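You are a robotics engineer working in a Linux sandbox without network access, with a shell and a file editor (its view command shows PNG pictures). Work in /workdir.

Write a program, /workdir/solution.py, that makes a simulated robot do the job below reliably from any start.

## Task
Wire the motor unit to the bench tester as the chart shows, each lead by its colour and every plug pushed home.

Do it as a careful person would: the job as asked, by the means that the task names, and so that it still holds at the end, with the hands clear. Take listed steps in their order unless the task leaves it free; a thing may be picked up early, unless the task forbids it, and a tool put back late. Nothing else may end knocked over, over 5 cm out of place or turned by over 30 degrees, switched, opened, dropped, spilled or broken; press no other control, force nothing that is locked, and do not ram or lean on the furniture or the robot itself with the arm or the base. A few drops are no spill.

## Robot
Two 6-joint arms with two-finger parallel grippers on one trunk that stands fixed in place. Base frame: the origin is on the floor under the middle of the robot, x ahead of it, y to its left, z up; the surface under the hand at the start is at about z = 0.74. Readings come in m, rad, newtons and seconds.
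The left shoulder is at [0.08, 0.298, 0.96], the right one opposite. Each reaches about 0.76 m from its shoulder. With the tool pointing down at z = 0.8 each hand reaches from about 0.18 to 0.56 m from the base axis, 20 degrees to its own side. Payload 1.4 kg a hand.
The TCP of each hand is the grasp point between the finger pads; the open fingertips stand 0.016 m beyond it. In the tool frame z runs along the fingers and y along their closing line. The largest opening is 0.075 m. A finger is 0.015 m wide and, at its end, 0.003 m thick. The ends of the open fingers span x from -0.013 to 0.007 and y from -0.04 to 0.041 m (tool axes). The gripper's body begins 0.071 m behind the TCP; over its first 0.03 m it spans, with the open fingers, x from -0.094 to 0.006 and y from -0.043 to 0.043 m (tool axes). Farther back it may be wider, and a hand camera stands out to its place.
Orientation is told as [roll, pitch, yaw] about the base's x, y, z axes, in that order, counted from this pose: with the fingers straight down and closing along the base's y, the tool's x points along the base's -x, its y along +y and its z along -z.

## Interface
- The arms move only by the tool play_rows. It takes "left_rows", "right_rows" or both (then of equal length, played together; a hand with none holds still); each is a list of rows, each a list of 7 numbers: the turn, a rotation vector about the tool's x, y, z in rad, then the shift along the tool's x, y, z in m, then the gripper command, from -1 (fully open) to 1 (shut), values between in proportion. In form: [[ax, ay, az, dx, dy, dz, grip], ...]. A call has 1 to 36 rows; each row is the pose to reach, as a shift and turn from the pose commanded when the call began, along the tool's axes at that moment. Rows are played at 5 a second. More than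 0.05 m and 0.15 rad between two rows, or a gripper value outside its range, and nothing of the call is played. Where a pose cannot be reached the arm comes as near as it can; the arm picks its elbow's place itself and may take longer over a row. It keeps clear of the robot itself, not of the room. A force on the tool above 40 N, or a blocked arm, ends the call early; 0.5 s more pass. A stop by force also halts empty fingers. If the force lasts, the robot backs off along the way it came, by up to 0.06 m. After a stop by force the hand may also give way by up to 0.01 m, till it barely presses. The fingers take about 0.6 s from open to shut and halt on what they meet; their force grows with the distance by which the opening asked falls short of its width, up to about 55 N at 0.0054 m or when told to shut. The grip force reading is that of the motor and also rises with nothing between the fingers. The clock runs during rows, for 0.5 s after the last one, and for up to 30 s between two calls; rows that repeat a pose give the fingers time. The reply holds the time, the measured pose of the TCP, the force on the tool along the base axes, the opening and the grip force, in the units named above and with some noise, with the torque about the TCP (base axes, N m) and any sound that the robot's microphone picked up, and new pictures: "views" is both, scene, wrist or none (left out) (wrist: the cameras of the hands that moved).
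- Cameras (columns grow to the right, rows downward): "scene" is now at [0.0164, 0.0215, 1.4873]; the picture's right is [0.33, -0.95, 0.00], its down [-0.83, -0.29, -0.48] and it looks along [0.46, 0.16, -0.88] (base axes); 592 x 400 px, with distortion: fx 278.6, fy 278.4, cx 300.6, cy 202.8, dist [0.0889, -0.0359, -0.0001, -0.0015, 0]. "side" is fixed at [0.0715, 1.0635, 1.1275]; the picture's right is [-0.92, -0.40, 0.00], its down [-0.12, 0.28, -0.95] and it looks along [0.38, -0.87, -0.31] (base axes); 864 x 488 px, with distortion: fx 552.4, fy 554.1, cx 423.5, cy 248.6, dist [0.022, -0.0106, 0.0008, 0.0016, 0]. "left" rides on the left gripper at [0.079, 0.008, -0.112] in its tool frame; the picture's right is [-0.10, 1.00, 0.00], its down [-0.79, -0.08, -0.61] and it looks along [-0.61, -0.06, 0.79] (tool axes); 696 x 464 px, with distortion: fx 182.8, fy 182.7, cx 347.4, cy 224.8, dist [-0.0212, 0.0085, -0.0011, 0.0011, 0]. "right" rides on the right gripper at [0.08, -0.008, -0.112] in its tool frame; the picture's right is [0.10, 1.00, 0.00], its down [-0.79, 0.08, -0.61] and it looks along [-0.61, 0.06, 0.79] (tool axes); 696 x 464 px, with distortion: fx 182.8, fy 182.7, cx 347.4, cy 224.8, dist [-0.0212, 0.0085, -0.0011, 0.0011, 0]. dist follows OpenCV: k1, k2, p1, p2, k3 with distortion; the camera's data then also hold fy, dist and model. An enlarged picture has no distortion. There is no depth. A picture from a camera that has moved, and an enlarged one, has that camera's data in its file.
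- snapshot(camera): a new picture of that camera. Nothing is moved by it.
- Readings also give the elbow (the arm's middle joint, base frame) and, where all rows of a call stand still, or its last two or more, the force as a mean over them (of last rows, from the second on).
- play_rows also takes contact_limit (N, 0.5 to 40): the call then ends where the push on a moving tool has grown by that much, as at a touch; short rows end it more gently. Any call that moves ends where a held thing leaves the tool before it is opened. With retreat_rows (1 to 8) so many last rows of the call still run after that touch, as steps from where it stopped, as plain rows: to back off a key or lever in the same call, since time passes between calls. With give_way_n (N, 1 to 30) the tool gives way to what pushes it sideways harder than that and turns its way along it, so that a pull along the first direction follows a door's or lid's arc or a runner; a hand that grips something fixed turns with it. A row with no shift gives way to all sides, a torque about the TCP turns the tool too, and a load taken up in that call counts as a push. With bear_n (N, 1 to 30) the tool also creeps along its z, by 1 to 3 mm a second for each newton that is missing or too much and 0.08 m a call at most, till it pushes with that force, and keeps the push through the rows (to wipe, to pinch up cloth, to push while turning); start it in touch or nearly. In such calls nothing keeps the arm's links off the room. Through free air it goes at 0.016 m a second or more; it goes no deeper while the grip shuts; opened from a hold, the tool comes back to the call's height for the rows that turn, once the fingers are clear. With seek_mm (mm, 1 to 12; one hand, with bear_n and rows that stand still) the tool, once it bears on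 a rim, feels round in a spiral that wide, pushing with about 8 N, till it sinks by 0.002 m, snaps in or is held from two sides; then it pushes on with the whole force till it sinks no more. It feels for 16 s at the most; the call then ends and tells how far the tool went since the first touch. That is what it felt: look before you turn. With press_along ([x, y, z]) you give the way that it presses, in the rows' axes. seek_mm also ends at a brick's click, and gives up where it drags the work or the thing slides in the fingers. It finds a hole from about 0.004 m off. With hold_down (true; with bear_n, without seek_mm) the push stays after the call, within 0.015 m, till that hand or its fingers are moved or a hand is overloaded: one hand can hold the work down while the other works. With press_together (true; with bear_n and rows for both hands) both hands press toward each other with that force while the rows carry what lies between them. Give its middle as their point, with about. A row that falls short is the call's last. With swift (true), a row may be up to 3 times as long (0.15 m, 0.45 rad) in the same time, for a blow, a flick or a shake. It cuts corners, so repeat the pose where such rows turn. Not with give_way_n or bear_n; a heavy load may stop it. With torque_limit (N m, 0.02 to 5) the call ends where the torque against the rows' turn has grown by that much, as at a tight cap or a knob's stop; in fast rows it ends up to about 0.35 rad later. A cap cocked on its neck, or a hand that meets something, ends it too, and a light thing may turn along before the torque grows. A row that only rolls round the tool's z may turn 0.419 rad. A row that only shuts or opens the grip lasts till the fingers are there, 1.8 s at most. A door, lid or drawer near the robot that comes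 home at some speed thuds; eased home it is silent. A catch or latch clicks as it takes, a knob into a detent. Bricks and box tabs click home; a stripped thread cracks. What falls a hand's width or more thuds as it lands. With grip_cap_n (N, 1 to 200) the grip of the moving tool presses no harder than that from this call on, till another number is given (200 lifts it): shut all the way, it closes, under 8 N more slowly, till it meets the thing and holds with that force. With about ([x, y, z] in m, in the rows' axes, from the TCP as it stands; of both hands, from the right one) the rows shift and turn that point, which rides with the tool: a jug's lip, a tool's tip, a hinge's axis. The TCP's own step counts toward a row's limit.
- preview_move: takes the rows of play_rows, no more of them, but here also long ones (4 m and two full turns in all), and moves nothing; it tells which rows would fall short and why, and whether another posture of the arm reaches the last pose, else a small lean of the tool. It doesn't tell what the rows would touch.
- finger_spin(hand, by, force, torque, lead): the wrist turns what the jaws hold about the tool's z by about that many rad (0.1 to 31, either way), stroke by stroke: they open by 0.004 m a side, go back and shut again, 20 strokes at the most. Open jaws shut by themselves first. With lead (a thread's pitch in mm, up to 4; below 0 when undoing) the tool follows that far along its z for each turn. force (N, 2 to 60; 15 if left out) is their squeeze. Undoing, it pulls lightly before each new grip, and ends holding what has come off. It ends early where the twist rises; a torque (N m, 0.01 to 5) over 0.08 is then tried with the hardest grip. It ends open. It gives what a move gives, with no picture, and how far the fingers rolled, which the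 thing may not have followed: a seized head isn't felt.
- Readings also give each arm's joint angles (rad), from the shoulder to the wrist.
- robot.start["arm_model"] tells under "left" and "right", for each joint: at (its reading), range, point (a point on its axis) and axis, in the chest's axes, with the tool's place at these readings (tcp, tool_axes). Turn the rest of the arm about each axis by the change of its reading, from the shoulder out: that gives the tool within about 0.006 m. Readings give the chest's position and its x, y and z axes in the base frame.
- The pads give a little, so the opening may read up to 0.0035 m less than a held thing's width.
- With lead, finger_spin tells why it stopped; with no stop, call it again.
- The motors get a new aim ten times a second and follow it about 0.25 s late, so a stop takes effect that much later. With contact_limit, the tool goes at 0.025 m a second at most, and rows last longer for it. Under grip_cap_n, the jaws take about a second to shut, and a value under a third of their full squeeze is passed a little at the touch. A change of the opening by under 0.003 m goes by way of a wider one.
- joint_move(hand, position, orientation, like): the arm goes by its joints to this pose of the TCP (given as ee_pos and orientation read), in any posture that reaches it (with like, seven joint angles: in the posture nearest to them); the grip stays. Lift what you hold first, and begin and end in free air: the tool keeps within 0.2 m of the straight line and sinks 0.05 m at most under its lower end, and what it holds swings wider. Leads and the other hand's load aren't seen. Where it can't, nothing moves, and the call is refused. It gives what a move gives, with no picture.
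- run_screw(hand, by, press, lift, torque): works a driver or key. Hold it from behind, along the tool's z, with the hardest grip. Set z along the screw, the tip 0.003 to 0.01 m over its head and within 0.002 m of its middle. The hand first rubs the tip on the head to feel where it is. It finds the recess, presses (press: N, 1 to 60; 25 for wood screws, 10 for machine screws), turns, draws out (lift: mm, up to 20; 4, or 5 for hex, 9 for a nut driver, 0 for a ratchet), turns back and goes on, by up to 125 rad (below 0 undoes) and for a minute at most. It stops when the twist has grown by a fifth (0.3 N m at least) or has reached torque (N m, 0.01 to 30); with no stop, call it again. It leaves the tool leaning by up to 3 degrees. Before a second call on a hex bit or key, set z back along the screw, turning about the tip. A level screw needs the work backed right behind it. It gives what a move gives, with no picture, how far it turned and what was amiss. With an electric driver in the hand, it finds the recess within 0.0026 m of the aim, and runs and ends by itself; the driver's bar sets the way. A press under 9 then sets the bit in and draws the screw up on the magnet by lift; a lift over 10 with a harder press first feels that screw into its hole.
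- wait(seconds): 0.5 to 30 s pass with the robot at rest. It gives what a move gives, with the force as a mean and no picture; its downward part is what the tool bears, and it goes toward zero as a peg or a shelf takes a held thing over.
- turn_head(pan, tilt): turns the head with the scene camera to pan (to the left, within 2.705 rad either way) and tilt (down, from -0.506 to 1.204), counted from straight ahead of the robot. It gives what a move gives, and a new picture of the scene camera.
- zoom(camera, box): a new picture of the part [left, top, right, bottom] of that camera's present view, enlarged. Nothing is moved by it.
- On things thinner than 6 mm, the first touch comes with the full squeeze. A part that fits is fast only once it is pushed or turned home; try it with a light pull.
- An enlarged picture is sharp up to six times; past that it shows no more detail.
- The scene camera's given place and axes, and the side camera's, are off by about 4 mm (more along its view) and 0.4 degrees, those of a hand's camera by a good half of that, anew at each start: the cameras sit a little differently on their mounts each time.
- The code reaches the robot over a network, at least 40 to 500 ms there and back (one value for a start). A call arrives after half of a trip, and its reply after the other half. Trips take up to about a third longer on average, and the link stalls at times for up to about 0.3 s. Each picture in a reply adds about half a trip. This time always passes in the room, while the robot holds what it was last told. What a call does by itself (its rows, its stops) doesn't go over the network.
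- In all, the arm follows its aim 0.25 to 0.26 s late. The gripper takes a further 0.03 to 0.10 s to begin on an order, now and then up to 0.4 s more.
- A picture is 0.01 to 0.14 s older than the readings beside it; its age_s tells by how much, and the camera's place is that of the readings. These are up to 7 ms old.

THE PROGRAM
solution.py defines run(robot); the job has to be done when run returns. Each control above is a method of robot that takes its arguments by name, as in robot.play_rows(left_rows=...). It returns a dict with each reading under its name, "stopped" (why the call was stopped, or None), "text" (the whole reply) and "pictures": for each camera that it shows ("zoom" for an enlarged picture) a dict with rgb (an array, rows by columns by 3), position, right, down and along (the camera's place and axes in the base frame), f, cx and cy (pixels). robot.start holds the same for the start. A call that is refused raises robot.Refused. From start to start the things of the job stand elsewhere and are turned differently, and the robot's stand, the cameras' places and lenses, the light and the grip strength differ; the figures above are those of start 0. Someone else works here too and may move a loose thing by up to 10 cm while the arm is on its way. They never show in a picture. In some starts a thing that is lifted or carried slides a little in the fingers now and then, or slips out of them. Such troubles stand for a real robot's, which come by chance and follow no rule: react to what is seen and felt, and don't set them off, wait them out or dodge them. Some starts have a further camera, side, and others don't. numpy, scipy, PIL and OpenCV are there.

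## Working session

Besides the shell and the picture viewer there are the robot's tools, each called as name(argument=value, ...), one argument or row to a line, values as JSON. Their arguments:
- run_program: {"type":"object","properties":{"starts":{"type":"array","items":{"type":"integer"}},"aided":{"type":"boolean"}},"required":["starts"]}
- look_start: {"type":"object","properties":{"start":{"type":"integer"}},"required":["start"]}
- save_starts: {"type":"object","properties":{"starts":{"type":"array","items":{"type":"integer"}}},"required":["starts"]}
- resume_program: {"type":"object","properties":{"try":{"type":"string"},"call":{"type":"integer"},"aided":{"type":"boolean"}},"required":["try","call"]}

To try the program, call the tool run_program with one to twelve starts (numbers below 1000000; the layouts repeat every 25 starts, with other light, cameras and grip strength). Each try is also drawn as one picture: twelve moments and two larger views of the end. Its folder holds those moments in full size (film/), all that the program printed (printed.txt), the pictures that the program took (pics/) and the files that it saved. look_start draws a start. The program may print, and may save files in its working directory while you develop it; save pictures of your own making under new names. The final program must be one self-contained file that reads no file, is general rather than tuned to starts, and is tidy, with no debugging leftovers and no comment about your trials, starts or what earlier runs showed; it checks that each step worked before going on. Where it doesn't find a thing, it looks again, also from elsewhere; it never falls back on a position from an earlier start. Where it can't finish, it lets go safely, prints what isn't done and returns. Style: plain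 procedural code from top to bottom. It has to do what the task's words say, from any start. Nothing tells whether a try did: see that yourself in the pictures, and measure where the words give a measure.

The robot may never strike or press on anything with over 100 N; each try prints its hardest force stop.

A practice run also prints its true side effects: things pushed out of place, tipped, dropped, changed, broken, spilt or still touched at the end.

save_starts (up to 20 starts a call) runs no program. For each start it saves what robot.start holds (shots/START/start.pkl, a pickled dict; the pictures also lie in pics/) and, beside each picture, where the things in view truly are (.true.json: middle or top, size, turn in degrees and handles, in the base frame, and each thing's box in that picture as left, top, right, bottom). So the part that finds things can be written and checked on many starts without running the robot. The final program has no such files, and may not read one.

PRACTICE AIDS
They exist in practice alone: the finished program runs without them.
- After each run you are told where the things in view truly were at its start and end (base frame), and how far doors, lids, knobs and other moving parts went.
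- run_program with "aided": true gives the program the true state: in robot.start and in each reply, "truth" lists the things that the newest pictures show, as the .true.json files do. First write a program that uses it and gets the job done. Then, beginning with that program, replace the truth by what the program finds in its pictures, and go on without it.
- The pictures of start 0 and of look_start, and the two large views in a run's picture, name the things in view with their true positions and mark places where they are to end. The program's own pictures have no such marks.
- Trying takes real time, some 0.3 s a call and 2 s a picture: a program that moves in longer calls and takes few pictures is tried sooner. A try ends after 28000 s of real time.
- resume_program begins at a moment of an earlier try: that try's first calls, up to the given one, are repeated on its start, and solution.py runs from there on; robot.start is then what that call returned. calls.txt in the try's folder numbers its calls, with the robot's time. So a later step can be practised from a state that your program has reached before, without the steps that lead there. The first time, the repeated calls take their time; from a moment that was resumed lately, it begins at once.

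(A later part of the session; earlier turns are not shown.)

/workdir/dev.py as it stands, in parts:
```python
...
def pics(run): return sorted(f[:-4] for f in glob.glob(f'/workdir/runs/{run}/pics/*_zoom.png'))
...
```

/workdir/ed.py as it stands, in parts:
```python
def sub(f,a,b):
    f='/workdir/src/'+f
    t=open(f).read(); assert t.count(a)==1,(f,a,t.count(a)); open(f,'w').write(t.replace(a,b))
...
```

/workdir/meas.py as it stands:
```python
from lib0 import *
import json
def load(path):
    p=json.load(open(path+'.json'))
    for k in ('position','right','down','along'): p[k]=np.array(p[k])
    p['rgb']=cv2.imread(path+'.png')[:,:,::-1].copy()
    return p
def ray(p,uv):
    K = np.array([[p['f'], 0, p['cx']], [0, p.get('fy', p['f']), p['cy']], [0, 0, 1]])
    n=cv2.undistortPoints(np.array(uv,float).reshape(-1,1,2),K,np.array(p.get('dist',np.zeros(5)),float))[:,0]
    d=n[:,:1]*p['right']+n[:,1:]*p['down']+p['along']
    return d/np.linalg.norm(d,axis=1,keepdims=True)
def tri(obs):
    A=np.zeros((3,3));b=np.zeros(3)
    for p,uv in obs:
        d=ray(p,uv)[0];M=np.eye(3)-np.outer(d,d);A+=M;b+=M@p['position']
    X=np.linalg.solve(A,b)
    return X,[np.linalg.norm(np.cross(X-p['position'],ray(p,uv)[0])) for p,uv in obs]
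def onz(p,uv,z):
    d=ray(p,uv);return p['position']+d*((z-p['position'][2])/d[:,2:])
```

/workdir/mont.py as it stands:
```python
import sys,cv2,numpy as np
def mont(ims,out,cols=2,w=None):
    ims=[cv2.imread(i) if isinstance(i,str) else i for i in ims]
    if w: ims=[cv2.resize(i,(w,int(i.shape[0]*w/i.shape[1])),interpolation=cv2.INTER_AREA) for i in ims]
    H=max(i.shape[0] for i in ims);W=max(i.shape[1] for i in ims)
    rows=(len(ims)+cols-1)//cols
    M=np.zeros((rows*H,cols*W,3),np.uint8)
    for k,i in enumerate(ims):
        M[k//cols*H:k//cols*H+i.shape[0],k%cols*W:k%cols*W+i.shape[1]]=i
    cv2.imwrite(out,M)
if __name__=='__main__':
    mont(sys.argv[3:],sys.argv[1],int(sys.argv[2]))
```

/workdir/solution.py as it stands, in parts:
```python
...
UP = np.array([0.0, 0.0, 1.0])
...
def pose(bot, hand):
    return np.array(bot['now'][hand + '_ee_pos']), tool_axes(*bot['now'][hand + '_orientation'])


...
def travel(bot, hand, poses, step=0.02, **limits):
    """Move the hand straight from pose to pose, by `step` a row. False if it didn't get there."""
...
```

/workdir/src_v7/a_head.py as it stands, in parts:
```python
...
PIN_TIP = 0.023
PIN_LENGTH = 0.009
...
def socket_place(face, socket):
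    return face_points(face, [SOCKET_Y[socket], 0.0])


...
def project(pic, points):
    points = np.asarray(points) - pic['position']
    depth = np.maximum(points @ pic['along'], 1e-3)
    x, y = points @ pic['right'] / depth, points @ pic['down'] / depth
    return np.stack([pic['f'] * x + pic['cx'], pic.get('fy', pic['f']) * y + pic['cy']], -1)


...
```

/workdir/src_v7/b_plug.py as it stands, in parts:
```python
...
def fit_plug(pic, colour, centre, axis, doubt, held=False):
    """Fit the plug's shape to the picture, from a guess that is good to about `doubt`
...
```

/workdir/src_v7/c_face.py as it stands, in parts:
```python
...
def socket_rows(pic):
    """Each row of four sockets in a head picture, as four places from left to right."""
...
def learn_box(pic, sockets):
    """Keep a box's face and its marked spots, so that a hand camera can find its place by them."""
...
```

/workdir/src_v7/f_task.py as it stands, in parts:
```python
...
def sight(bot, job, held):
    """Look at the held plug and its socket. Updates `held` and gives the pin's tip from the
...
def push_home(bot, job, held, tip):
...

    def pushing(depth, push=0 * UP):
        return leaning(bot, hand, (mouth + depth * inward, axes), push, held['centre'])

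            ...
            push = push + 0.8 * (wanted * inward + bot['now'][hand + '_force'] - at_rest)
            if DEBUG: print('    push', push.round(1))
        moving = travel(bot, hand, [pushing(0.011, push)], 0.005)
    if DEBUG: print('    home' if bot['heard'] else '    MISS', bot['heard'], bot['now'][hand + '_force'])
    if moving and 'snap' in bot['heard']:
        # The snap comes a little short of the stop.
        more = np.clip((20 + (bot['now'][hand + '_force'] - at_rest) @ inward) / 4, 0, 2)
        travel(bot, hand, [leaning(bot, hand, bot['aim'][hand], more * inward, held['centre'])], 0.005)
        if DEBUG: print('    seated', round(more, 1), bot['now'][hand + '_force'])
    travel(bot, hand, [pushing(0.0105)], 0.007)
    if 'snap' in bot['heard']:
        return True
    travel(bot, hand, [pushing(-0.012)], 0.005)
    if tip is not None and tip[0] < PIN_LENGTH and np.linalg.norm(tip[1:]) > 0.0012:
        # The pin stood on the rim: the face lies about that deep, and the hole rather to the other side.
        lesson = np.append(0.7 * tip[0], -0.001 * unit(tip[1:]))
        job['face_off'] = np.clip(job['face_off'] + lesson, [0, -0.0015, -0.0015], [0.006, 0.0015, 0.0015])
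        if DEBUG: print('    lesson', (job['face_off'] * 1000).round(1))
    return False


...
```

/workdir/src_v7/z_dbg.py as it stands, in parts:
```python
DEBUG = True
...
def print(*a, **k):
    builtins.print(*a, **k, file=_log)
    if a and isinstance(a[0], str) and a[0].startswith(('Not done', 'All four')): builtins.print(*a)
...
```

run_program(
  starts=[7016,7017,7021,7014,7024,7000,7001,7002,7003,7004,7005,7006],
)

```text
start 7016: the program ran to its end; ended at 387 s after 240 calls; force stops 0; side effects: none; picture: runs/046_start7016/film.png
truly, at the start (base frame, m): red lead middle [0.354, 0.07, 0.743]; red plug middle [0.383, 0.443, 0.747], turned -28.0 degrees; red plug middle [0.383, -0.303, 0.747], turned -152.0 degrees; blue lead middle [0.221, 0.026, 0.743]; blue plug middle [0.253, 0.399, 0.747], turned -28.0 degrees; blue plug middle [0.248, -0.348, 0.747], turned -152.0 degrees; yellow lead middle [0.415, 0.11, 0.743]; yellow plug middle [0.458, 0.482, 0.747], turned -30.0 degrees; yellow plug middle [0.429, -0.264, 0.747], turned -154.0 degrees; green lead middle [0.308, 0.07, 0.743]; green plug middle [0.337, 0.443, 0.747], turned -28.0 degrees; green plug middle [0.337, -0.303, 0.747], turned -152.0 degrees
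truly, at the end (base frame, m): red lead middle [0.341, 0.085, 0.754]; red plug middle [0.452, 0.382, 0.782], turned -89.0 degrees; red plug middle [0.452, -0.194, 0.782], turned -89.0 degrees; blue lead middle [0.292, 0.092, 0.754]; blue plug middle [0.452, 0.334, 0.782], turned -90.0 degrees; blue plug middle [0.452, -0.098, 0.782], turned -89.0 degrees; yellow lead middle [0.327, 0.019, 0.753]; yellow plug middle [0.452, 0.286, 0.782], turned -90.0 degrees; yellow plug middle [0.452, -0.242, 0.782], turned -91.0 degrees; green lead middle [0.282, 0.075, 0.754]; green plug middle [0.452, 0.238, 0.782], turned -91.0 degrees; green plug middle [0.452, -0.146, 0.782], turned -89.0 degrees; outlet guard middle [0.305, 0.67, 0.77], turned -90.0 degrees; new impeller middle [0.43, 0.64, 0.752], turned -80.0 degrees
All four leads are wired as the chart shows.

start 7017: the program ran to its end; ended at 405 s after 240 calls; force stops 0; side effects: none; picture: runs/046_start7017/film.png
truly, at the start (base frame, m): red lead middle [0.465, 0.018, 0.743]; red plug middle [0.543, 0.351, 0.748], turned -68.0 degrees; red plug middle [0.48, -0.359, 0.747], turned -166.0 degrees; blue lead middle [0.346, 0.009, 0.743]; blue plug middle [0.365, 0.383, 0.747], turned -26.0 degrees; blue plug middle [0.386, -0.364, 0.747], turned -150.0 degrees; yellow lead middle [0.506, 0.002, 0.743]; yellow plug middle [0.53, 0.376, 0.747], turned -27.0 degrees; yellow plug middle [0.54, -0.371, 0.747], turned -151.0 degrees; green lead middle [0.43, 0.1, 0.743]; green plug middle [0.524, 0.461, 0.747], turned -25.0 degrees; green plug middle [0.415, -0.271, 0.747], turned -164.0 degrees; outlet guard middle [0.405, 0.62, 0.77], turned -90.0 degrees; new impeller middle [0.53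, 0.59, 0.752], turned -80.0 degrees
truly, at the end (base frame, m): red lead middle [0.427, 0.034, 0.754]; red plug middle [0.552, 0.331, 0.782], turned -89.0 degrees; red plug middle [0.552, -0.244, 0.782], turned -89.0 degrees; blue lead middle [0.391, 0.038, 0.754]; blue plug middle [0.552, 0.284, 0.782], turned -90.0 degrees; blue plug middle [0.551, -0.149, 0.782], turned -89.0 degrees; yellow lead middle [0.437, -0.036, 0.753]; yellow plug middle [0.552, 0.236, 0.782], turned -90.0 degrees; yellow plug middle [0.551, -0.292, 0.782], turned -91.0 degrees; green lead middle [0.399, 0.012, 0.754]; green plug middle [0.552, 0.188, 0.782], turned -91.0 degrees; green plug middle [0.552, -0.196, 0.782], turned -89.0 degrees; outlet guard middle [0.405, 0.62, 0.77], turned -90.0 degrees
All four leads are wired as the chart shows.

start 7021: the program ran to its end; ended at 484 s after 279 calls; force stops 0; side effects: none; picture: runs/046_start7021/film.png
truly, at the start (base frame, m): red lead middle [0.391, 0.287, 0.743]; red plug middle [0.479, 0.648, 0.747], turned -36.0 degrees; red plug middle [0.353, -0.081, 0.747], turned -161.0 degrees; blue lead middle [0.246, 0.169, 0.743]; blue plug middle [0.273, 0.543, 0.747], turned -28.0 degrees; blue plug middle [0.277, -0.204, 0.747], turned -152.0 degrees; yellow lead middle [0.402, 0.152, 0.743]; yellow plug middle [0.397, 0.525, 0.747], turned -23.0 degrees; yellow plug middle [0.457, -0.216, 0.747], turned -147.0 degrees; green lead middle [0.317, 0.205, 0.743]; green plug middle [0.33, 0.579, 0.747], turned -26.0 degrees; green plug middle [0.363, -0.166, 0.747], turned -150.0 degrees
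truly, at the end (base frame, m): red lead middle [0.34, 0.256, 0.753]; red plug middle [0.451, 0.532, 0.781], turned -92.0 degrees; red plug middle [0.452, -0.044, 0.782], turned -90.0 degrees; blue lead middle [0.296, 0.235, 0.754]; blue plug middle [0.451, 0.484, 0.781], turned -91.0 degrees; blue plug middle [0.452, 0.052, 0.782], turned -90.0 degrees; yellow lead middle [0.337, 0.155, 0.753]; yellow plug middle [0.452, 0.436, 0.782], turned -90.0 degrees; yellow plug middle [0.452, -0.092, 0.782], turned -90.0 degrees; green lead middle [0.275, 0.187, 0.753]; green plug middle [0.452, 0.388, 0.782], turned -90.0 degrees; green plug middle [0.452, 0.004, 0.782], turned -90.0 degrees; outlet guard middle [0.305, 0.82, 0.77], turned -90.0 degrees
All four leads are wired as the chart shows.

start 7014: the program ran to its end; ended at 499 s after 276 calls; force stops 0; side effects: none; picture: runs/046_start7014/film.png
truly, at the start (base frame, m): red lead middle [0.354, 0.22, 0.743]; red plug middle [0.383, 0.593, 0.747], turned -28.0 degrees; red plug middle [0.383, -0.153, 0.747], turned -152.0 degrees; blue lead middle [0.224, 0.238, 0.743]; blue plug middle [0.249, 0.612, 0.747], turned -27.0 degrees; blue plug middle [0.257, -0.135, 0.747], turned -151.0 degrees; yellow lead middle [0.4, 0.22, 0.743]; yellow plug middle [0.429, 0.593, 0.747], turned -28.0 degrees; yellow plug middle [0.429, -0.153, 0.747], turned -152.0 degrees; green lead middle [0.296, 0.231, 0.743]; green plug middle [0.331, 0.604, 0.747], turned -29.0 degrees; green plug middle [0.32, -0.143, 0.747], turned -153.0 degrees; outlet guard middle [0.305, 0.82, 0.77], turned -90.0 degrees; new impeller middle [0.43, 0.79, 0.752], turned -80.0 degrees
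truly, at the end (base frame, m): red lead middle [0.336, 0.237, 0.754]; red plug middle [0.452, 0.532, 0.782], turned -90.0 degrees; red plug middle [0.452, -0.044, 0.782], turned -90.0 degrees; blue lead middle [0.293, 0.239, 0.754]; blue plug middle [0.452, 0.484, 0.782], turned -90.0 degrees; blue plug middle [0.452, 0.052, 0.782], turned -90.0 degrees; yellow lead middle [0.328, 0.169, 0.753]; yellow plug middle [0.452, 0.436, 0.782], turned -90.0 degrees; yellow plug middle [0.452, -0.092, 0.782], turned -89.0 degrees; green lead middle [0.281, 0.224, 0.753]; green plug middle [0.452, 0.388, 0.782], turned -91.0 degrees; green plug middle [0.452, 0.004, 0.782], turned -90.0 degrees; outlet guard middle [0.305, 0.82, 0.77], turned -90.0 degrees
All four leads are wired as the chart shows.

start 7024: the program ran to its end; ended at 427 s after 241 calls; force stops 0; side effects: none; picture: runs/046_start7024/film.png
truly, at the start (base frame, m): red lead middle [0.404, 0.12, 0.743]; red plug middle [0.433, 0.493, 0.747], turned -28.0 degrees; red plug middle [0.433, -0.253, 0.747], turned -152.0 degrees; blue lead middle [0.296, 0.113, 0.743]; blue plug middle [0.327, 0.486, 0.747], turned -28.0 degrees; blue plug middle [0.324, -0.26, 0.747], turned -152.0 degrees; yellow lead middle [0.45, 0.12, 0.743]; yellow plug middle [0.479, 0.493, 0.747], turned -28.0 degrees; yellow plug middle [0.479, -0.253, 0.747], turned -152.0 degrees; green lead middle [0.358, 0.12, 0.743]; green plug middle [0.387, 0.493, 0.747], turned -28.0 degrees; green plug middle [0.387, -0.253, 0.747], turned -152.0 degrees
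truly, at the end (base frame, m): red lead middle [0.391, 0.137, 0.753]; red plug middle [0.502, 0.432, 0.782], turned -90.0 degrees; red plug middle [0.502, -0.144, 0.782], turned -90.0 degrees; blue lead middle [0.341, 0.141, 0.755]; blue plug middle [0.502, 0.384, 0.782], turned -90.0 degrees; blue plug middle [0.502, -0.048, 0.782], turned -90.0 degrees; yellow lead middle [0.378, 0.068, 0.753]; yellow plug middle [0.502, 0.336, 0.782], turned -90.0 degrees; yellow plug middle [0.502, -0.192, 0.782], turned -90.0 degrees; green lead middle [0.329, 0.107, 0.753]; green plug middle [0.502, 0.288, 0.782], turned -90.0 degrees; green plug middle [0.502, -0.096, 0.782], turned -89.0 degrees; outlet guard middle [0.355, 0.72, 0.77], turned -90.0 degrees
All four leads are wired as the chart shows.

start 7000: the program ran to its end; ended at 581 s after 317 calls; force stops 0; side effects: none; picture: runs/046_start7000/film.png
truly, at the start (base frame, m): red lead middle [0.404, 0.22, 0.743]; red plug middle [0.433, 0.593, 0.747], turned -28.0 degrees; red plug middle [0.433, -0.153, 0.747], turned -152.0 degrees; blue lead middle [0.304, 0.255, 0.743]; blue plug middle [0.341, 0.627, 0.747], turned -29.0 degrees; blue plug middle [0.325, -0.119, 0.747], turned -152.0 degrees; yellow lead middle [0.45, 0.22, 0.743]; yellow plug middle [0.479, 0.593, 0.747], turned -28.0 degrees; yellow plug middle [0.479, -0.153, 0.747], turned -152.0 degrees; green lead middle [0.324, 0.19, 0.743]; green plug middle [0.372, 0.562, 0.747], turned -31.0 degrees; green plug middle [0.336, -0.184, 0.747], turned -155.0 degrees; outlet guard middle [0.355, 0.82, 0.77], turned -90.0 degrees
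truly, at the end (base frame, m): red lead middle [0.391, 0.238, 0.753]; red plug middle [0.502, 0.532, 0.782], turned -90.0 degrees; red plug middle [0.502, -0.044, 0.782], turned -89.0 degrees; blue lead middle [0.342, 0.241, 0.754]; blue plug middle [0.502, 0.484, 0.782], turned -90.0 degrees; blue plug middle [0.502, 0.052, 0.782], turned -90.0 degrees; yellow lead middle [0.378, 0.167, 0.754]; yellow plug middle [0.502, 0.436, 0.782], turned -90.0 degrees; yellow plug middle [0.502, -0.092, 0.782], turned -90.0 degrees; green lead middle [0.325, 0.19, 0.754]; green plug middle [0.5, 0.388, 0.783], turned -90.0 degrees; green plug middle [0.502, 0.004, 0.782], turned -89.0 degrees; outlet guard middle [0.355, 0.82, 0.77], turned -90.0 degrees
All four leads are wired as the chart shows.

start 7001: the program ran to its end; ended at 363 s after 237 calls; force stops 0; side effects: none; picture: runs/046_start7001/film.png
truly, at the start (base frame, m): red lead middle [0.404, 0.12, 0.743]; red plug middle [0.433, 0.493, 0.747], turned -28.0 degrees; red plug middle [0.433, -0.253, 0.747], turned -152.0 degrees; blue lead middle [0.336, 0.192, 0.743]; blue plug middle [0.416, 0.559, 0.747], turned -34.0 degrees; blue plug middle [0.307, -0.181, 0.747], turned -160.0 degrees; yellow lead middle [0.445, 0.054, 0.743]; yellow plug middle [0.45, 0.428, 0.747], turned -24.0 degrees; yellow plug middle [0.499, -0.317, 0.747], turned -148.0 degrees; green lead middle [0.291, 0.054, 0.743]; green plug middle [0.333, 0.412, 0.747], turned -42.0 degrees; green plug middle [0.316, -0.315, 0.747], turned -155.0 degrees
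truly, at the end (base frame, m): red lead middle [0.398, 0.139, 0.752]; red plug middle [0.502, 0.432, 0.782], turned -90.0 degrees; red plug middle [0.502, -0.144, 0.782], turned -90.0 degrees; blue lead middle [0.34, 0.145, 0.755]; blue plug middle [0.501, 0.384, 0.782], turned -90.0 degrees; blue plug middle [0.502, -0.048, 0.782], turned -89.0 degrees; yellow lead middle [0.39, 0.068, 0.753]; yellow plug middle [0.502, 0.336, 0.782], turned -91.0 degrees; yellow plug middle [0.502, -0.192, 0.782], turned -90.0 degrees; green lead middle [0.332, 0.098, 0.752]; green plug middle [0.502, 0.288, 0.782], turned -90.0 degrees; green plug middle [0.502, -0.096, 0.782], turned -90.0 degrees; outlet guard middle [0.355, 0.72, 0.77], turned -90.0 degrees
All four leads are wired as the chart shows.

start 7002: the program ran to its end; ended at 409 s after 266 calls; force stops 0; side effects: none; picture: runs/046_start7002/film.png
truly, at the start (base frame, m): red lead middle [0.354, 0.17, 0.743]; red plug middle [0.383, 0.543, 0.747], turned -28.0 degrees; red plug middle [0.383, -0.203, 0.747], turned -152.0 degrees; blue lead middle [0.218, 0.189, 0.743]; blue plug middle [0.25, 0.563, 0.747], turned -28.0 degrees; blue plug middle [0.245, -0.184, 0.747], turned -152.0 degrees; yellow lead middle [0.4, 0.17, 0.743]; yellow plug middle [0.429, 0.543, 0.747], turned -28.0 degrees; yellow plug middle [0.429, -0.203, 0.747], turned -152.0 degrees; green lead middle [0.277, 0.155, 0.743]; green plug middle [0.306, 0.529, 0.747], turned -28.0 degrees; green plug middle [0.308, -0.218, 0.747], turned -152.0 degrees
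truly, at the end (base frame, m): red lead middle [0.337, 0.187, 0.754]; red plug middle [0.452, 0.482, 0.782], turned -90.0 degrees; red plug middle [0.452, -0.094, 0.782], turned -90.0 degrees; blue lead middle [0.294, 0.186, 0.755]; blue plug middle [0.452, 0.434, 0.782], turned -90.0 degrees; blue plug middle [0.452, 0.002, 0.782], turned -89.0 degrees; yellow lead middle [0.326, 0.12, 0.754]; yellow plug middle [0.452, 0.386, 0.782], turned -90.0 degrees; yellow plug middle [0.452, -0.142, 0.782], turned -90.0 degrees; green lead middle [0.275, 0.143, 0.753]; green plug middle [0.452, 0.338, 0.782], turned -90.0 degrees; green plug middle [0.452, -0.046, 0.782], turned -89.0 degrees; outlet guard middle [0.305, 0.77, 0.77], turned -90.0 degrees; new impeller middle [0.43, 0.74, 0.752], turned -80.0 degrees
All four leads are wired as the chart shows.

start 7003: the program ran to its end; ended at 417 s after 228 calls; force stops 0; side effects: none; picture: runs/046_start7003/film.png
truly, at the start (base frame, m): red lead middle [0.404, 0.07, 0.743]; red plug middle [0.433, 0.443, 0.747], turned -28.0 degrees; red plug middle [0.433, -0.303, 0.747], turned -152.0 degrees; blue lead middle [0.321, 0.142, 0.743]; blue plug middle [0.383, 0.511, 0.747], turned -33.0 degrees; blue plug middle [0.329, -0.229, 0.747], turned -150.0 degrees; yellow lead middle [0.45, 0.07, 0.743]; yellow plug middle [0.479, 0.443, 0.747], turned -28.0 degrees; yellow plug middle [0.479, -0.303, 0.747], turned -152.0 degrees; green lead middle [0.333, 0.045, 0.744]; green plug middle [0.358, 0.411, 0.747], turned -33.0 degrees; green plug middle [0.346, -0.323, 0.747], turned -151.0 degrees
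truly, at the end (base frame, m): red lead middle [0.393, 0.09, 0.753]; red plug middle [0.502, 0.382, 0.782], turned -91.0 degrees; red plug middle [0.502, -0.194, 0.782], turned -90.0 degrees; blue lead middle [0.338, 0.1, 0.755]; blue plug middle [0.502, 0.334, 0.782], turned -90.0 degrees; blue plug middle [0.502, -0.098, 0.782], turned -90.0 degrees; yellow lead middle [0.38, 0.021, 0.753]; yellow plug middle [0.502, 0.286, 0.782], turned -91.0 degrees; yellow plug middle [0.502, -0.242, 0.782], turned -90.0 degrees; green lead middle [0.33, 0.054, 0.754]; green plug middle [0.502, 0.238, 0.782], turned -91.0 degrees; green plug middle [0.502, -0.146, 0.782], turned -90.0 degrees; outlet guard middle [0.355, 0.67, 0.77], turned -90.0 degrees
All four leads are wired as the chart shows.

start 7004: the program ran to its end; ended at 368 s after 260 calls; force stops 0; side effects: none; picture: runs/046_start7004/film.png
truly, at the start (base frame, m): red lead middle [0.349, 0.103, 0.743]; red plug middle [0.345, 0.478, 0.747], turned -22.0 degrees; red plug middle [0.411, -0.266, 0.747], turned -147.0 degrees; blue lead middle [0.241, 0.143, 0.743]; blue plug middle [0.274, 0.516, 0.747], turned -29.0 degrees; blue plug middle [0.267, -0.231, 0.747], turned -152.0 degrees; yellow lead middle [0.387, 0.199, 0.743]; yellow plug middle [0.433, 0.57, 0.747], turned -31.0 degrees; yellow plug middle [0.399, -0.175, 0.747], turned -155.0 degrees; green lead middle [0.309, 0.213, 0.743]; green plug middle [0.368, 0.583, 0.747], turned -32.0 degrees; green plug middle [0.309, -0.161, 0.747], turned -156.0 degrees
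truly, at the end (base frame, m): red lead middle [0.327, 0.189, 0.756]; red plug middle [0.452, 0.482, 0.782], turned -90.0 degrees; red plug middle [0.452, -0.094, 0.782], turned -90.0 degrees; blue lead middle [0.286, 0.202, 0.754]; blue plug middle [0.452, 0.434, 0.782], turned -90.0 degrees; blue plug middle [0.452, 0.002, 0.782], turned -90.0 degrees; yellow lead middle [0.352, 0.136, 0.753]; yellow plug middle [0.452, 0.386, 0.782], turned -90.0 degrees; yellow plug middle [0.452, -0.142, 0.782], turned -89.0 degrees; green lead middle [0.305, 0.179, 0.754]; green plug middle [0.452, 0.338, 0.782], turned -90.0 degrees; green plug middle [0.452, -0.046, 0.782], turned -90.0 degrees; outlet guard middle [0.305, 0.77, 0.77], turned -90.0 degrees; new impeller middle [0.43, 0.74, 0.752], turned -80.0 degrees
All four leads are wired as the chart shows.

start 7005: the program ran to its end; ended at 551 s after 267 calls; force stops 0; side effects: none; picture: runs/046_start7005/film.png
truly, at the start (base frame, m): red lead middle [0.454, 0.02, 0.743]; red plug middle [0.483, 0.393, 0.747], turned -28.0 degrees; red plug middle [0.483, -0.353, 0.747], turned -152.0 degrees; blue lead middle [0.352, -0.04, 0.743]; blue plug middle [0.36, 0.334, 0.747], turned -25.0 degrees; blue plug middle [0.401, -0.411, 0.747], turned -149.0 degrees; yellow lead middle [0.5, 0.02, 0.743]; yellow plug middle [0.529, 0.393, 0.747], turned -28.0 degrees; yellow plug middle [0.529, -0.354, 0.747], turned -152.0 degrees; green lead middle [0.394, 0.044, 0.743]; green plug middle [0.422, 0.417, 0.747], turned -28.0 degrees; green plug middle [0.424, -0.329, 0.747], turned -152.0 degrees; outlet guard middle [0.405, 0.62, 0.77], turned -90.0 degrees; new impeller middle [0.53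, 0.59, 0.752], turned -80.0 degrees
truly, at the end (base frame, m): red lead middle [0.441, 0.037, 0.753]; red plug middle [0.552, 0.332, 0.782], turned -90.0 degrees; red plug middle [0.552, -0.244, 0.782], turned -90.0 degrees; blue lead middle [0.39, 0.043, 0.755]; blue plug middle [0.552, 0.284, 0.782], turned -90.0 degrees; blue plug middle [0.552, -0.148, 0.782], turned -90.0 degrees; yellow lead middle [0.429, -0.033, 0.753]; yellow plug middle [0.552, 0.236, 0.782], turned -90.0 degrees; yellow plug middle [0.552, -0.292, 0.782], turned -90.0 degrees; green lead middle [0.38, 0.007, 0.753]; green plug middle [0.552, 0.188, 0.782], turned -90.0 degrees; green plug middle [0.552, -0.196, 0.782], turned -89.0 degrees; outlet guard middle [0.405, 0.62, 0.77], turned -90.0 degrees
All four leads are wired as the chart shows.

start 7006: the program ran to its end; ended at 394 s after 262 calls; force stops 0; side effects: none; picture: runs/046_start7006/film.png
truly, at the start (base frame, m): red lead middle [0.328, 0.109, 0.743]; red plug middle [0.353, 0.483, 0.747], turned -27.0 degrees; red plug middle [0.359, -0.264, 0.747], turned -152.0 degrees; blue lead middle [0.231, 0.197, 0.743]; blue plug middle [0.25, 0.571, 0.747], turned -26.0 degrees; blue plug middle [0.271, -0.176, 0.747], turned -150.0 degrees; yellow lead middle [0.399, 0.187, 0.743]; yellow plug middle [0.431, 0.56, 0.747], turned -28.0 degrees; yellow plug middle [0.426, -0.186, 0.747], turned -152.0 degrees; green lead middle [0.31, 0.169, 0.743]; green plug middle [0.337, 0.543, 0.747], turned -27.0 degrees; green plug middle [0.359, -0.197, 0.747], turned -140.0 degrees
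truly, at the end (base frame, m): red lead middle [0.336, 0.186, 0.753]; red plug middle [0.452, 0.482, 0.782], turned -90.0 degrees; red plug middle [0.452, -0.094, 0.782], turned -90.0 degrees; blue lead middle [0.291, 0.194, 0.754]; blue plug middle [0.452, 0.434, 0.782], turned -90.0 degrees; blue plug middle [0.452, 0.002, 0.782], turned -90.0 degrees; yellow lead middle [0.327, 0.117, 0.753]; yellow plug middle [0.452, 0.386, 0.782], turned -90.0 degrees; yellow plug middle [0.452, -0.142, 0.782], turned -89.0 degrees; green lead middle [0.276, 0.157, 0.753]; green plug middle [0.452, 0.338, 0.782], turned -90.0 degrees; green plug middle [0.452, -0.046, 0.782], turned -90.0 degrees; outlet guard middle [0.305, 0.77, 0.77], turned -90.0 degrees; new impeller middle [0.43, 0.74, 0.752], turned -80.0 degrees
All four leads are wired as the chart shows.
```

```bash
cd /workdir; ls runs/046_start7000 | head; wc -l runs/046_start7000/calls.txt; grep -n -i 'snap\|heard' runs/046_start7000/calls.txt | head -20; sed -n 1,5p runs/046_start7000/calls.txt | cut -c1-300; ls runs/046_start7000/pics | tail -20
```

```text
calls.txt
film
film.png
pics
printed.txt
solution.py
317 runs/046_start7000/calls.txt
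1 3.3 s play_rows
2 6.9 s play_rows
3 8.5 s turn_head
4 8.9 s zoom
5 9.4 s zoom
337_zoom.json
337_zoom.png
339_zoom.json
339_zoom.png
343_zoom.json
343_zoom.png
345_zoom.json
345_zoom.png
347_zoom.json
347_zoom.png
349_zoom.json
349_zoom.png
351_zoom.json
351_zoom.png
353_zoom.json
353_zoom.png
361_zoom.json
361_zoom.png
362_zoom.json
362_zoom.png
```

View /workdir/runs/046_start7000/film.png

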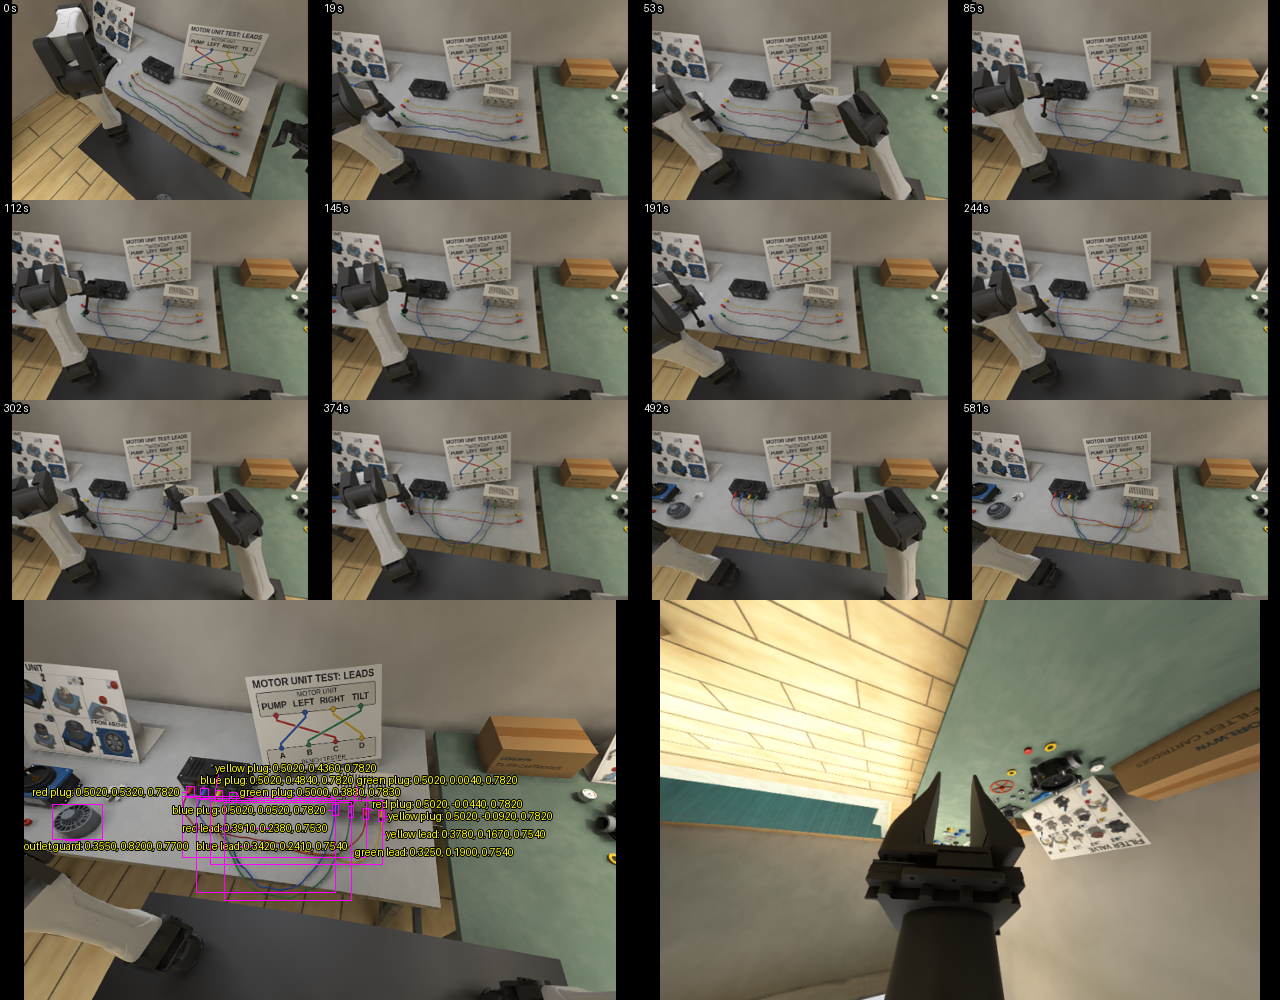

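```bash
cd /workdir; cat dev.py; cat summ.py; cat src/z_dbg.py; cat build.sh
```

```text
import pickle,json,glob,sys,time
DEBUG=True
for f in sorted(glob.glob('/workdir/src/[a-f]_*.py')): exec(open(f).read())
from meas import load
from mont import mont
np.set_printoptions(precision=4,suppress=True,linewidth=200)
def pics(run): return sorted(f[:-4] for f in glob.glob(f'/workdir/runs/{run}/pics/*_zoom.png'))
def callpic(run,n):
    """picture of call n"""
    kinds=[l.split()[3] for l in open(f'/workdir/runs/{run}/calls.txt')]
    return load(pics(run)[kinds[:n].count('zoom')-1])
def rpic(run,base,n):
    """picture of call n of a run resumed at call base"""
    kinds=[l.split()[3] for l in open(f'/workdir/runs/{run}/calls.txt')]
    return load(pics(run)[kinds[base:base+n].count('zoom')-1])
def show(ps,name='tmp/v.png',cols=3,size=(522,348)):
    ims=[cv2.resize(p['rgb'],size) for p in ps]
    while len(ims)%cols: ims.append(0*ims[0])
    cv2.imwrite(name,np.vstack([np.hstack(ims[i:i+cols]) for i in range(0,len(ims),cols)])[:,:,::-1])
import sys,glob,re
for run in sorted(sum([glob.glob(f'/workdir/runs/{a}*') for a in sys.argv[1:]],[])):
    try: t=open(run+'/log.txt').read()
    except OSError: print(run,'no log');continue
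    out=[]
    for part in t.split('=== ')[1:]:
        m=re.match(r'(\d+) s (motor unit|tester) (\w+) try (\d+) (.*)',part.split('\n')[0])
        tag=m[2][0].upper()+m[3][0]; carry=m[5].startswith('carry')
        ev=''
        if 'grasp is' not in part and not carry: continue
        if 'None' in m[5]: ev+=' CLEAR'+' LEAN'*('LEAN' in m[5])
        if 'CABLE' in m[5]: ev+=' CABLE'+''.join(re.findall(r'dist (\S+)',m[5]))+' WRONG'*('WRONG' in part)
        if 'aside' in part: ev+=' aside'
        if 'hover []' in part: ev+=' nohover'
        w=re.search(r'width ([\d.]+)',part)
        if w and not 0.012<float(w[1])<0.0135: ev+=' w'+w[1]
        fz=[float(x) for x in re.findall(r'grasp .* F \[.*, (\S+)\]',part)]
        if fz and max(fz)>10: ev+=f' Fz{max(fz):.0f}'
        ev+=' MISS'*part.count('MISS')
        for k in('pop','thud','stopped','room','proud'):
            if k in part: ev+=f' {k}*{part.count(k)}'
        if re.search(r'play_rows.*short',part): ev+=' short'
        if part.count('grasp is')>1: ev+=' rehover'
        if 'joint_move' in part: ev+=' JM'
        if carry and 'home heard: snap' not in part: ev+=' NOSNAP'
        fits=[float(x) for x in re.findall(r'held .* fit ([\d.]+)',part)]
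        if fits and min(fits)<0.6: ev+=f' fit{min(fits)}'
        faces=[int(x) for x in re.findall(r'face (\d+) of',part)]
        if faces and min(faces)<26: ev+=f' face{min(faces)}'
        if carry: out.append(f"{tag}{part.count('tip [')}{'('+m[1]+'s'+ev+')' if ev else ''}")
        elif ev: out.append(f"<{tag} {m[1]}s{ev}>")
    offs=[float(x) for x in re.findall(r'check .* home \[ *(\S+)',t)]
    print(run.split('/')[-1],' '.join(out),'| min',min(offs,default=None),t.strip().split('\n')[-1][-60:].replace('All four leads are wired as the chart shows.','OK'))


DEBUG = True
np.set_printoptions(precision=4, suppress=True, linewidth=200)
import builtins
_log = open('log.txt', 'w', buffering=1)
def print(*a, **k):
    builtins.print(*a, **k, file=_log)
    if a and isinstance(a[0], str) and a[0].startswith(('Not done', 'All four')): builtins.print(*a)
_order, _n = order, [0]
def order(bot, control, **arguments):
    reply = _order(bot, control, **arguments)
    _n[0] += 1
    extra = [l for l in reply['text'].split('\n') if not l.startswith(('time', 'left_', 'right_', 'chest', 'head ', 'stops so', 'every row', 'left joints', 'right joints')) and 'times; it' not in l]
    if extra: print('  !', _n[0], control, ' | '.join(extra)[:260])
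    if control == 'zoom': print('  #%d' % _n[0], end=' ')
    return reply
#!/bin/bash
cd /workdir
if [ "$1" = final ]; then cat src/[a-f]_*.py | grep -v 'if DEBUG' > solution.py
else cat src/[a-f]_*.py src/z_dbg.py "$@" > solution.py; fi
python3 -c "import ast;ast.parse(open('solution.py').read())" && wc -l solution.py
```

View /workdir/runs/046_start7000/pics/361_zoom.png

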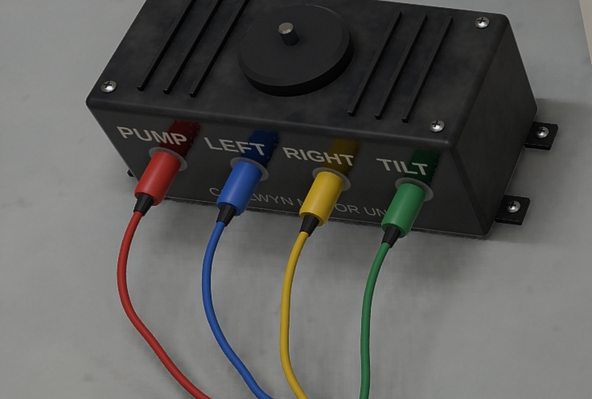

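```bash
cd /workdir; cat mkresume2.py | cut -c1-220; grep -h 'check' runs/040_start300[0-3]/log.txt | head -40
```

```text
"""python3 mkresume2.py RUN: as mkresume, for a run without log"""
import sys,base64,zlib
exec(open('dev.py').read())
run=sys.argv[1]; boxes={}
for n in range(4,10):
    pic=callpic(run,n); rows=socket_rows(pic)
    print(n,round(pic['f']),len(rows))
    if rows and pic['f']>1100:
        box=learn_box(pic,rows[0]); name='motor unit' if box['shade']<0.75 else 'tester'
        boxes[name]=dict(box,height=BOX_HEIGHT[name],by_hand={})
src=open('mkresume.py').read()
exec(src[src.index('def plain'):])
  #239 check motor unit green home [0.6 0.1 0. ] 0.75
check motor unit yellow home [0.6 0.3 0. ] 0.74
check motor unit blue home [0.4 0.1 0. ] 0.8
check motor unit red home [ 0.2 -0.2  0. ] 0.84
  #240 check tester blue home [ 0.4 -0.1  0. ] 0.89
check tester green home [ 0.5 -0.1  0. ] 0.88
check tester red home [ 0.6 -0.1  0. ] 0.86
check tester yellow home [ 0.7 -0.2  0. ] 0.84
  #224 check motor unit green home [0.6 0.6 0. ] 0.85
check motor unit yellow home [0.7 0.3 0. ] 0.88
check motor unit blue home [0.1 0.8 0. ] 0.87
check motor unit red home [0.6 0.2 0. ] 0.87
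  #225 check tester blue home [ 0.7 -0.   0. ] 0.86
check tester green home [ 0.6 -0.3  0. ] 0.88
check tester red home [ 0.6 -0.2  0. ] 0.86
check tester yellow home [0.6 0.  0. ] 0.84
  #269 check motor unit green home [0.4 0.5 0. ] 0.9
check motor unit yellow home [0.4 0.2 0. ] 0.89
check motor unit blue home [0.4 0.1 0. ] 0.9
check motor unit red home [0.4 0.3 0. ] 0.9
  #270 check tester blue home [ 0.8 -0.2  0. ] 0.91
check tester green home [ 0.8 -0.1 -0. ] 0.89
check tester red home [ 0.8 -0.1  0. ] 0.87
check tester yellow home [0.5 0.2 0. ] 0.87
  #234 check motor unit green home [0.5 0.4 0. ] 0.88
check motor unit yellow home [0.4 0.3 0. ] 0.89
check motor unit blue home [ 0.6  0.3 -0. ] 0.82
check motor unit red home [-0.  -0.3  0. ] 0.88
  #235 check tester blue home [ 0.6 -0.2  0. ] 0.85
check tester green home [ 0.5 -0.2  0. ] 0.86
check tester red home [ 0.6 -0.2  0. ] 0.86
check tester yellow home [ 0.6 -0.   0. ] 0.87
```

```bash
cd /workdir; cat > chk.py <<'E'
"""python3 chk.py 046 : the final head check of each try, redone offline"""
exec(open('dev.py').read())
for run in sorted(sum([glob.glob(f'runs/{a}*') for a in sys.argv[1:]],[])):
    run=run.split('/')[-1]; boxes={}; ps=pics(run)
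    for f in ps[:8]:
        pic=load(f); rows=socket_rows(pic)
        if rows and pic['f']>1000:
            box=learn_box(pic,rows[0]); boxes['motor unit' if box['shade']<0.75 else 'tester']=box
        if len(boxes)==2: break
    if len(boxes)<2: print(run,'?'); continue
    out=[]
    for name,box in boxes.items():
        best=None
        for f in ps[-2:]:
            pic=load(f); px=project(pic,box['face'][0])
            if abs(px[0]-296)<100: best=pic
        cols=['red','blue','yellow','green'] if name[0]=='m' else ['blue','green','red','yellow']
        face=box['face']; inward=face[1][:,0]
        for k,c in enumerate(cols):
            seat=socket_place(face,k)-(PIN_TIP-PIN_LENGTH)*inward
            centre,axis,fit=fit_plug(best,c,seat,inward,[0.005,0.002,0.0003,0.05,0.03])
            out.append(f'{name[0].upper()}{c[0]} {((centre-seat)@face[1])[0]*1000:5.1f}')
    print(run,'  '.join(out))
E
python3 chk.py 046 041; grep -h 'check' runs/0{38,39,40,42}_*/log.txt | sed 's/.*check //' | grep -o '\(home\|proud\) \[ *[-0-9.]*' | awk '{print $NF}' | tr -d '[' | sort -n | uniq -c
```

```text
041_start5009 Mr   0.4  Mb   0.6  My   0.6  Mg   0.7  Tb   0.6  Tg   0.7  Tr   0.7  Ty   0.6
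041_start5010 Mr   0.3  Mb   0.3  My   0.5  Mg   0.5  Tb   0.4  Tg   0.6  Tr   0.6  Ty   0.7
041_start5011 Mr   0.4  Mb   0.3  My   0.5  Mg   0.5  Tb   0.3  Tg   0.4  Tr   0.3  Ty   0.3
041_start5012 Mr   0.7  Mb   0.6  My   0.7  Mg   0.7  Tb   0.7  Tg   0.7  Tr   0.8  Ty   0.7
041_start5013 Mr   0.5  Mb   0.1  My   0.4  Mg   0.6  Tb   0.5  Tg   0.6  Tr   0.6  Ty   0.7
041_start5014 Mr   0.3  Mb   0.3  My   0.5  Mg   0.4  Tb   0.3  Tg   0.5  Tr   0.5  Ty   0.5
041_start5015 Mr   0.4  Mb   0.4  My   0.4  Mg   0.6  Tb   0.5  Tg   0.7  Tr   0.6  Ty   0.6
041_start5019 Mr   0.4  Mb   0.6  My   0.7  Mg   0.8  Tb   0.5  Tg   0.7  Tr   0.7  Ty   0.7
041_start5020 Mr   0.4  Mb   0.4  My   0.4  Mg   0.5  Tb   0.6  Tg   0.6  Tr   0.5  Ty   0.6
041_start5021 Mr  -0.8  Mb  -0.7  My  -0.0  Mg  -0.0  Tb   0.2  Tg   0.6  Tr  -0.1  Ty   0.4
041_start5022 Mr   0.4  Mb   0.0  My   0.3  Mg   0.4  Tb   0.4  Tg   0.6  Tr   0.5  Ty   0.5
041_start5023 Mr   0.5  Mb   0.5  My   0.5  Mg   0.5  Tb   0.5  Tg   0.6  Tr   0.5  Ty   0.6
046_start7000 Mr   0.2  Mb   0.3  My   0.5  Mg  -0.4  Tb   0.3  Tg   0.6  Tr   0.5  Ty   0.6
046_start7001 Mr   0.5  Mb   0.1  My   0.6  Mg   0.5  Tb   0.6  Tg   0.4  Tr   0.6  Ty   0.5
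046_start7002 Mr   0.4  Mb   0.3  My   0.4  Mg   0.5  Tb   0.5  Tg   0.5  Tr   0.6  Ty   0.5
046_start7003 Mr   0.5  Mb   0.6  My   0.3  Mg   0.3  Tb   0.7  Tg   0.5  Tr   0.3  Ty   0.6
046_start7004 Mr   0.4  Mb   0.5  My   0.4  Mg   0.3  Tb   0.5  Tg   0.4  Tr   0.5  Ty   0.5
046_start7005 Mr   0.7  Mb   0.7  My   0.7  Mg   0.7  Tb   0.6  Tg   0.7  Tr   0.7  Ty   0.7
046_start7006 Mr   0.4  Mb   0.3  My   0.4  Mg   0.4  Tb   0.6  Tg   0.7  Tr   0.6  Ty   0.5
046_start7014 Mr   0.5  Mb   0.4  My   0.3  Mg   0.2  Tb   0.5  Tg   0.5  Tr   0.5  Ty   0.6
046_start7016 Mr   0.5  Mb   0.5  My   0.5  Mg   0.6  Tb   0.4  Tg   0.6  Tr   0.6  Ty   0.3
046_start7017 Mr   0.5  Mb   0.7  My   0.6  Mg   0.6  Tb   0.5  Tg   0.6  Tr   0.8  Ty   0.7
046_start7021 Mr  -0.6  Mb  -0.4  My   0.3  Mg   0.2  Tb   0.4  Tg   0.6  Tr   0.6  Ty   0.5
046_start7024 Mr   0.5  Mb   0.5  My   0.6  Mg   0.6  Tb   0.4  Tg   0.5  Tr   0.5  Ty   0.6
      1 -1.1
      1 -0.4
      3 -0.3
      1 -0.2
      2 -0.
      1 0.
     15 0.1
     16 0.2
     26 0.3
     42 0.4
     44 0.5
     53 0.6
     23 0.7
     13 0.8
      4 0.9
```

```bash
cd /workdir; cat ed.py; cat > tmp/e.py <<'E'
exec(open('ed.py').read())
sub('f_task.py',"""        if DEBUG: print('    seated', round(more, 1), bot['now'][hand + '_force'])
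    travel(bot, hand, [pushing(0.0105)], 0.007)
""","""        if DEBUG: print('    seated', round(more, 1), bot['now'][hand + '_force'])
        if DEBUG: _a = sight(bot, job, dict(held)); _p = pose(bot, hand)[0]; _f = bot['now'][hand + '_force']
    travel(bot, hand, [pushing(0.0105)], 0.007)
    if DEBUG and moving and 'snap' in bot['heard']: _b = sight(bot, job, dict(held)); print('    RELAX', job['name'][0], job['colour'], *[None if _t is None else round(_t[0] * 1000, 1) for _t in (_a, _b)], 'read', [round(float((_q - _p0) @ inward + _t0) * 1000, 1) for _q in (_p, pose(bot, hand)[0])], 'F', [round(float((_g - at_rest) @ inward), 1) for _g in (_f, bot['now'][hand + '_force'])])
""")
sub('f_task.py',"""    def pushing(depth, push=0 * UP):""","""    if DEBUG: _p0, _t0 = pose(bot, hand)[0], tip[0]
    def pushing(depth, push=0 * UP):""")
E
python3 tmp/e.py; grep -n 'DEBUG' src/e_survey.py | cut -c1-200; ./build.sh; grep -c RELAX solution.py
```

```text
def sub(f,a,b):
    f='/workdir/src/'+f
    t=open(f).read(); assert t.count(a)==1,(f,a,t.count(a)); open(f,'w').write(t.replace(a,b))
def between(f,start,end,new):
    f='/workdir/src/'+f
    t=open(f).read(); assert t.count(start)==1,(start,t.count(start)); i=t.index(start); j=t.index(end,i); open(f,'w').write(t[:i]+new+t[j:])
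18:                    if DEBUG: print(name, box['face'][0], np.degrees(heading(box['face'][1][:, 0])), box['shade'], len(box['spots']))
117:            if DEBUG: print('check', name, job['colour'], job['state'], (off * 1000).round(1), round(fit, 2))
1295 solution.py
1
```

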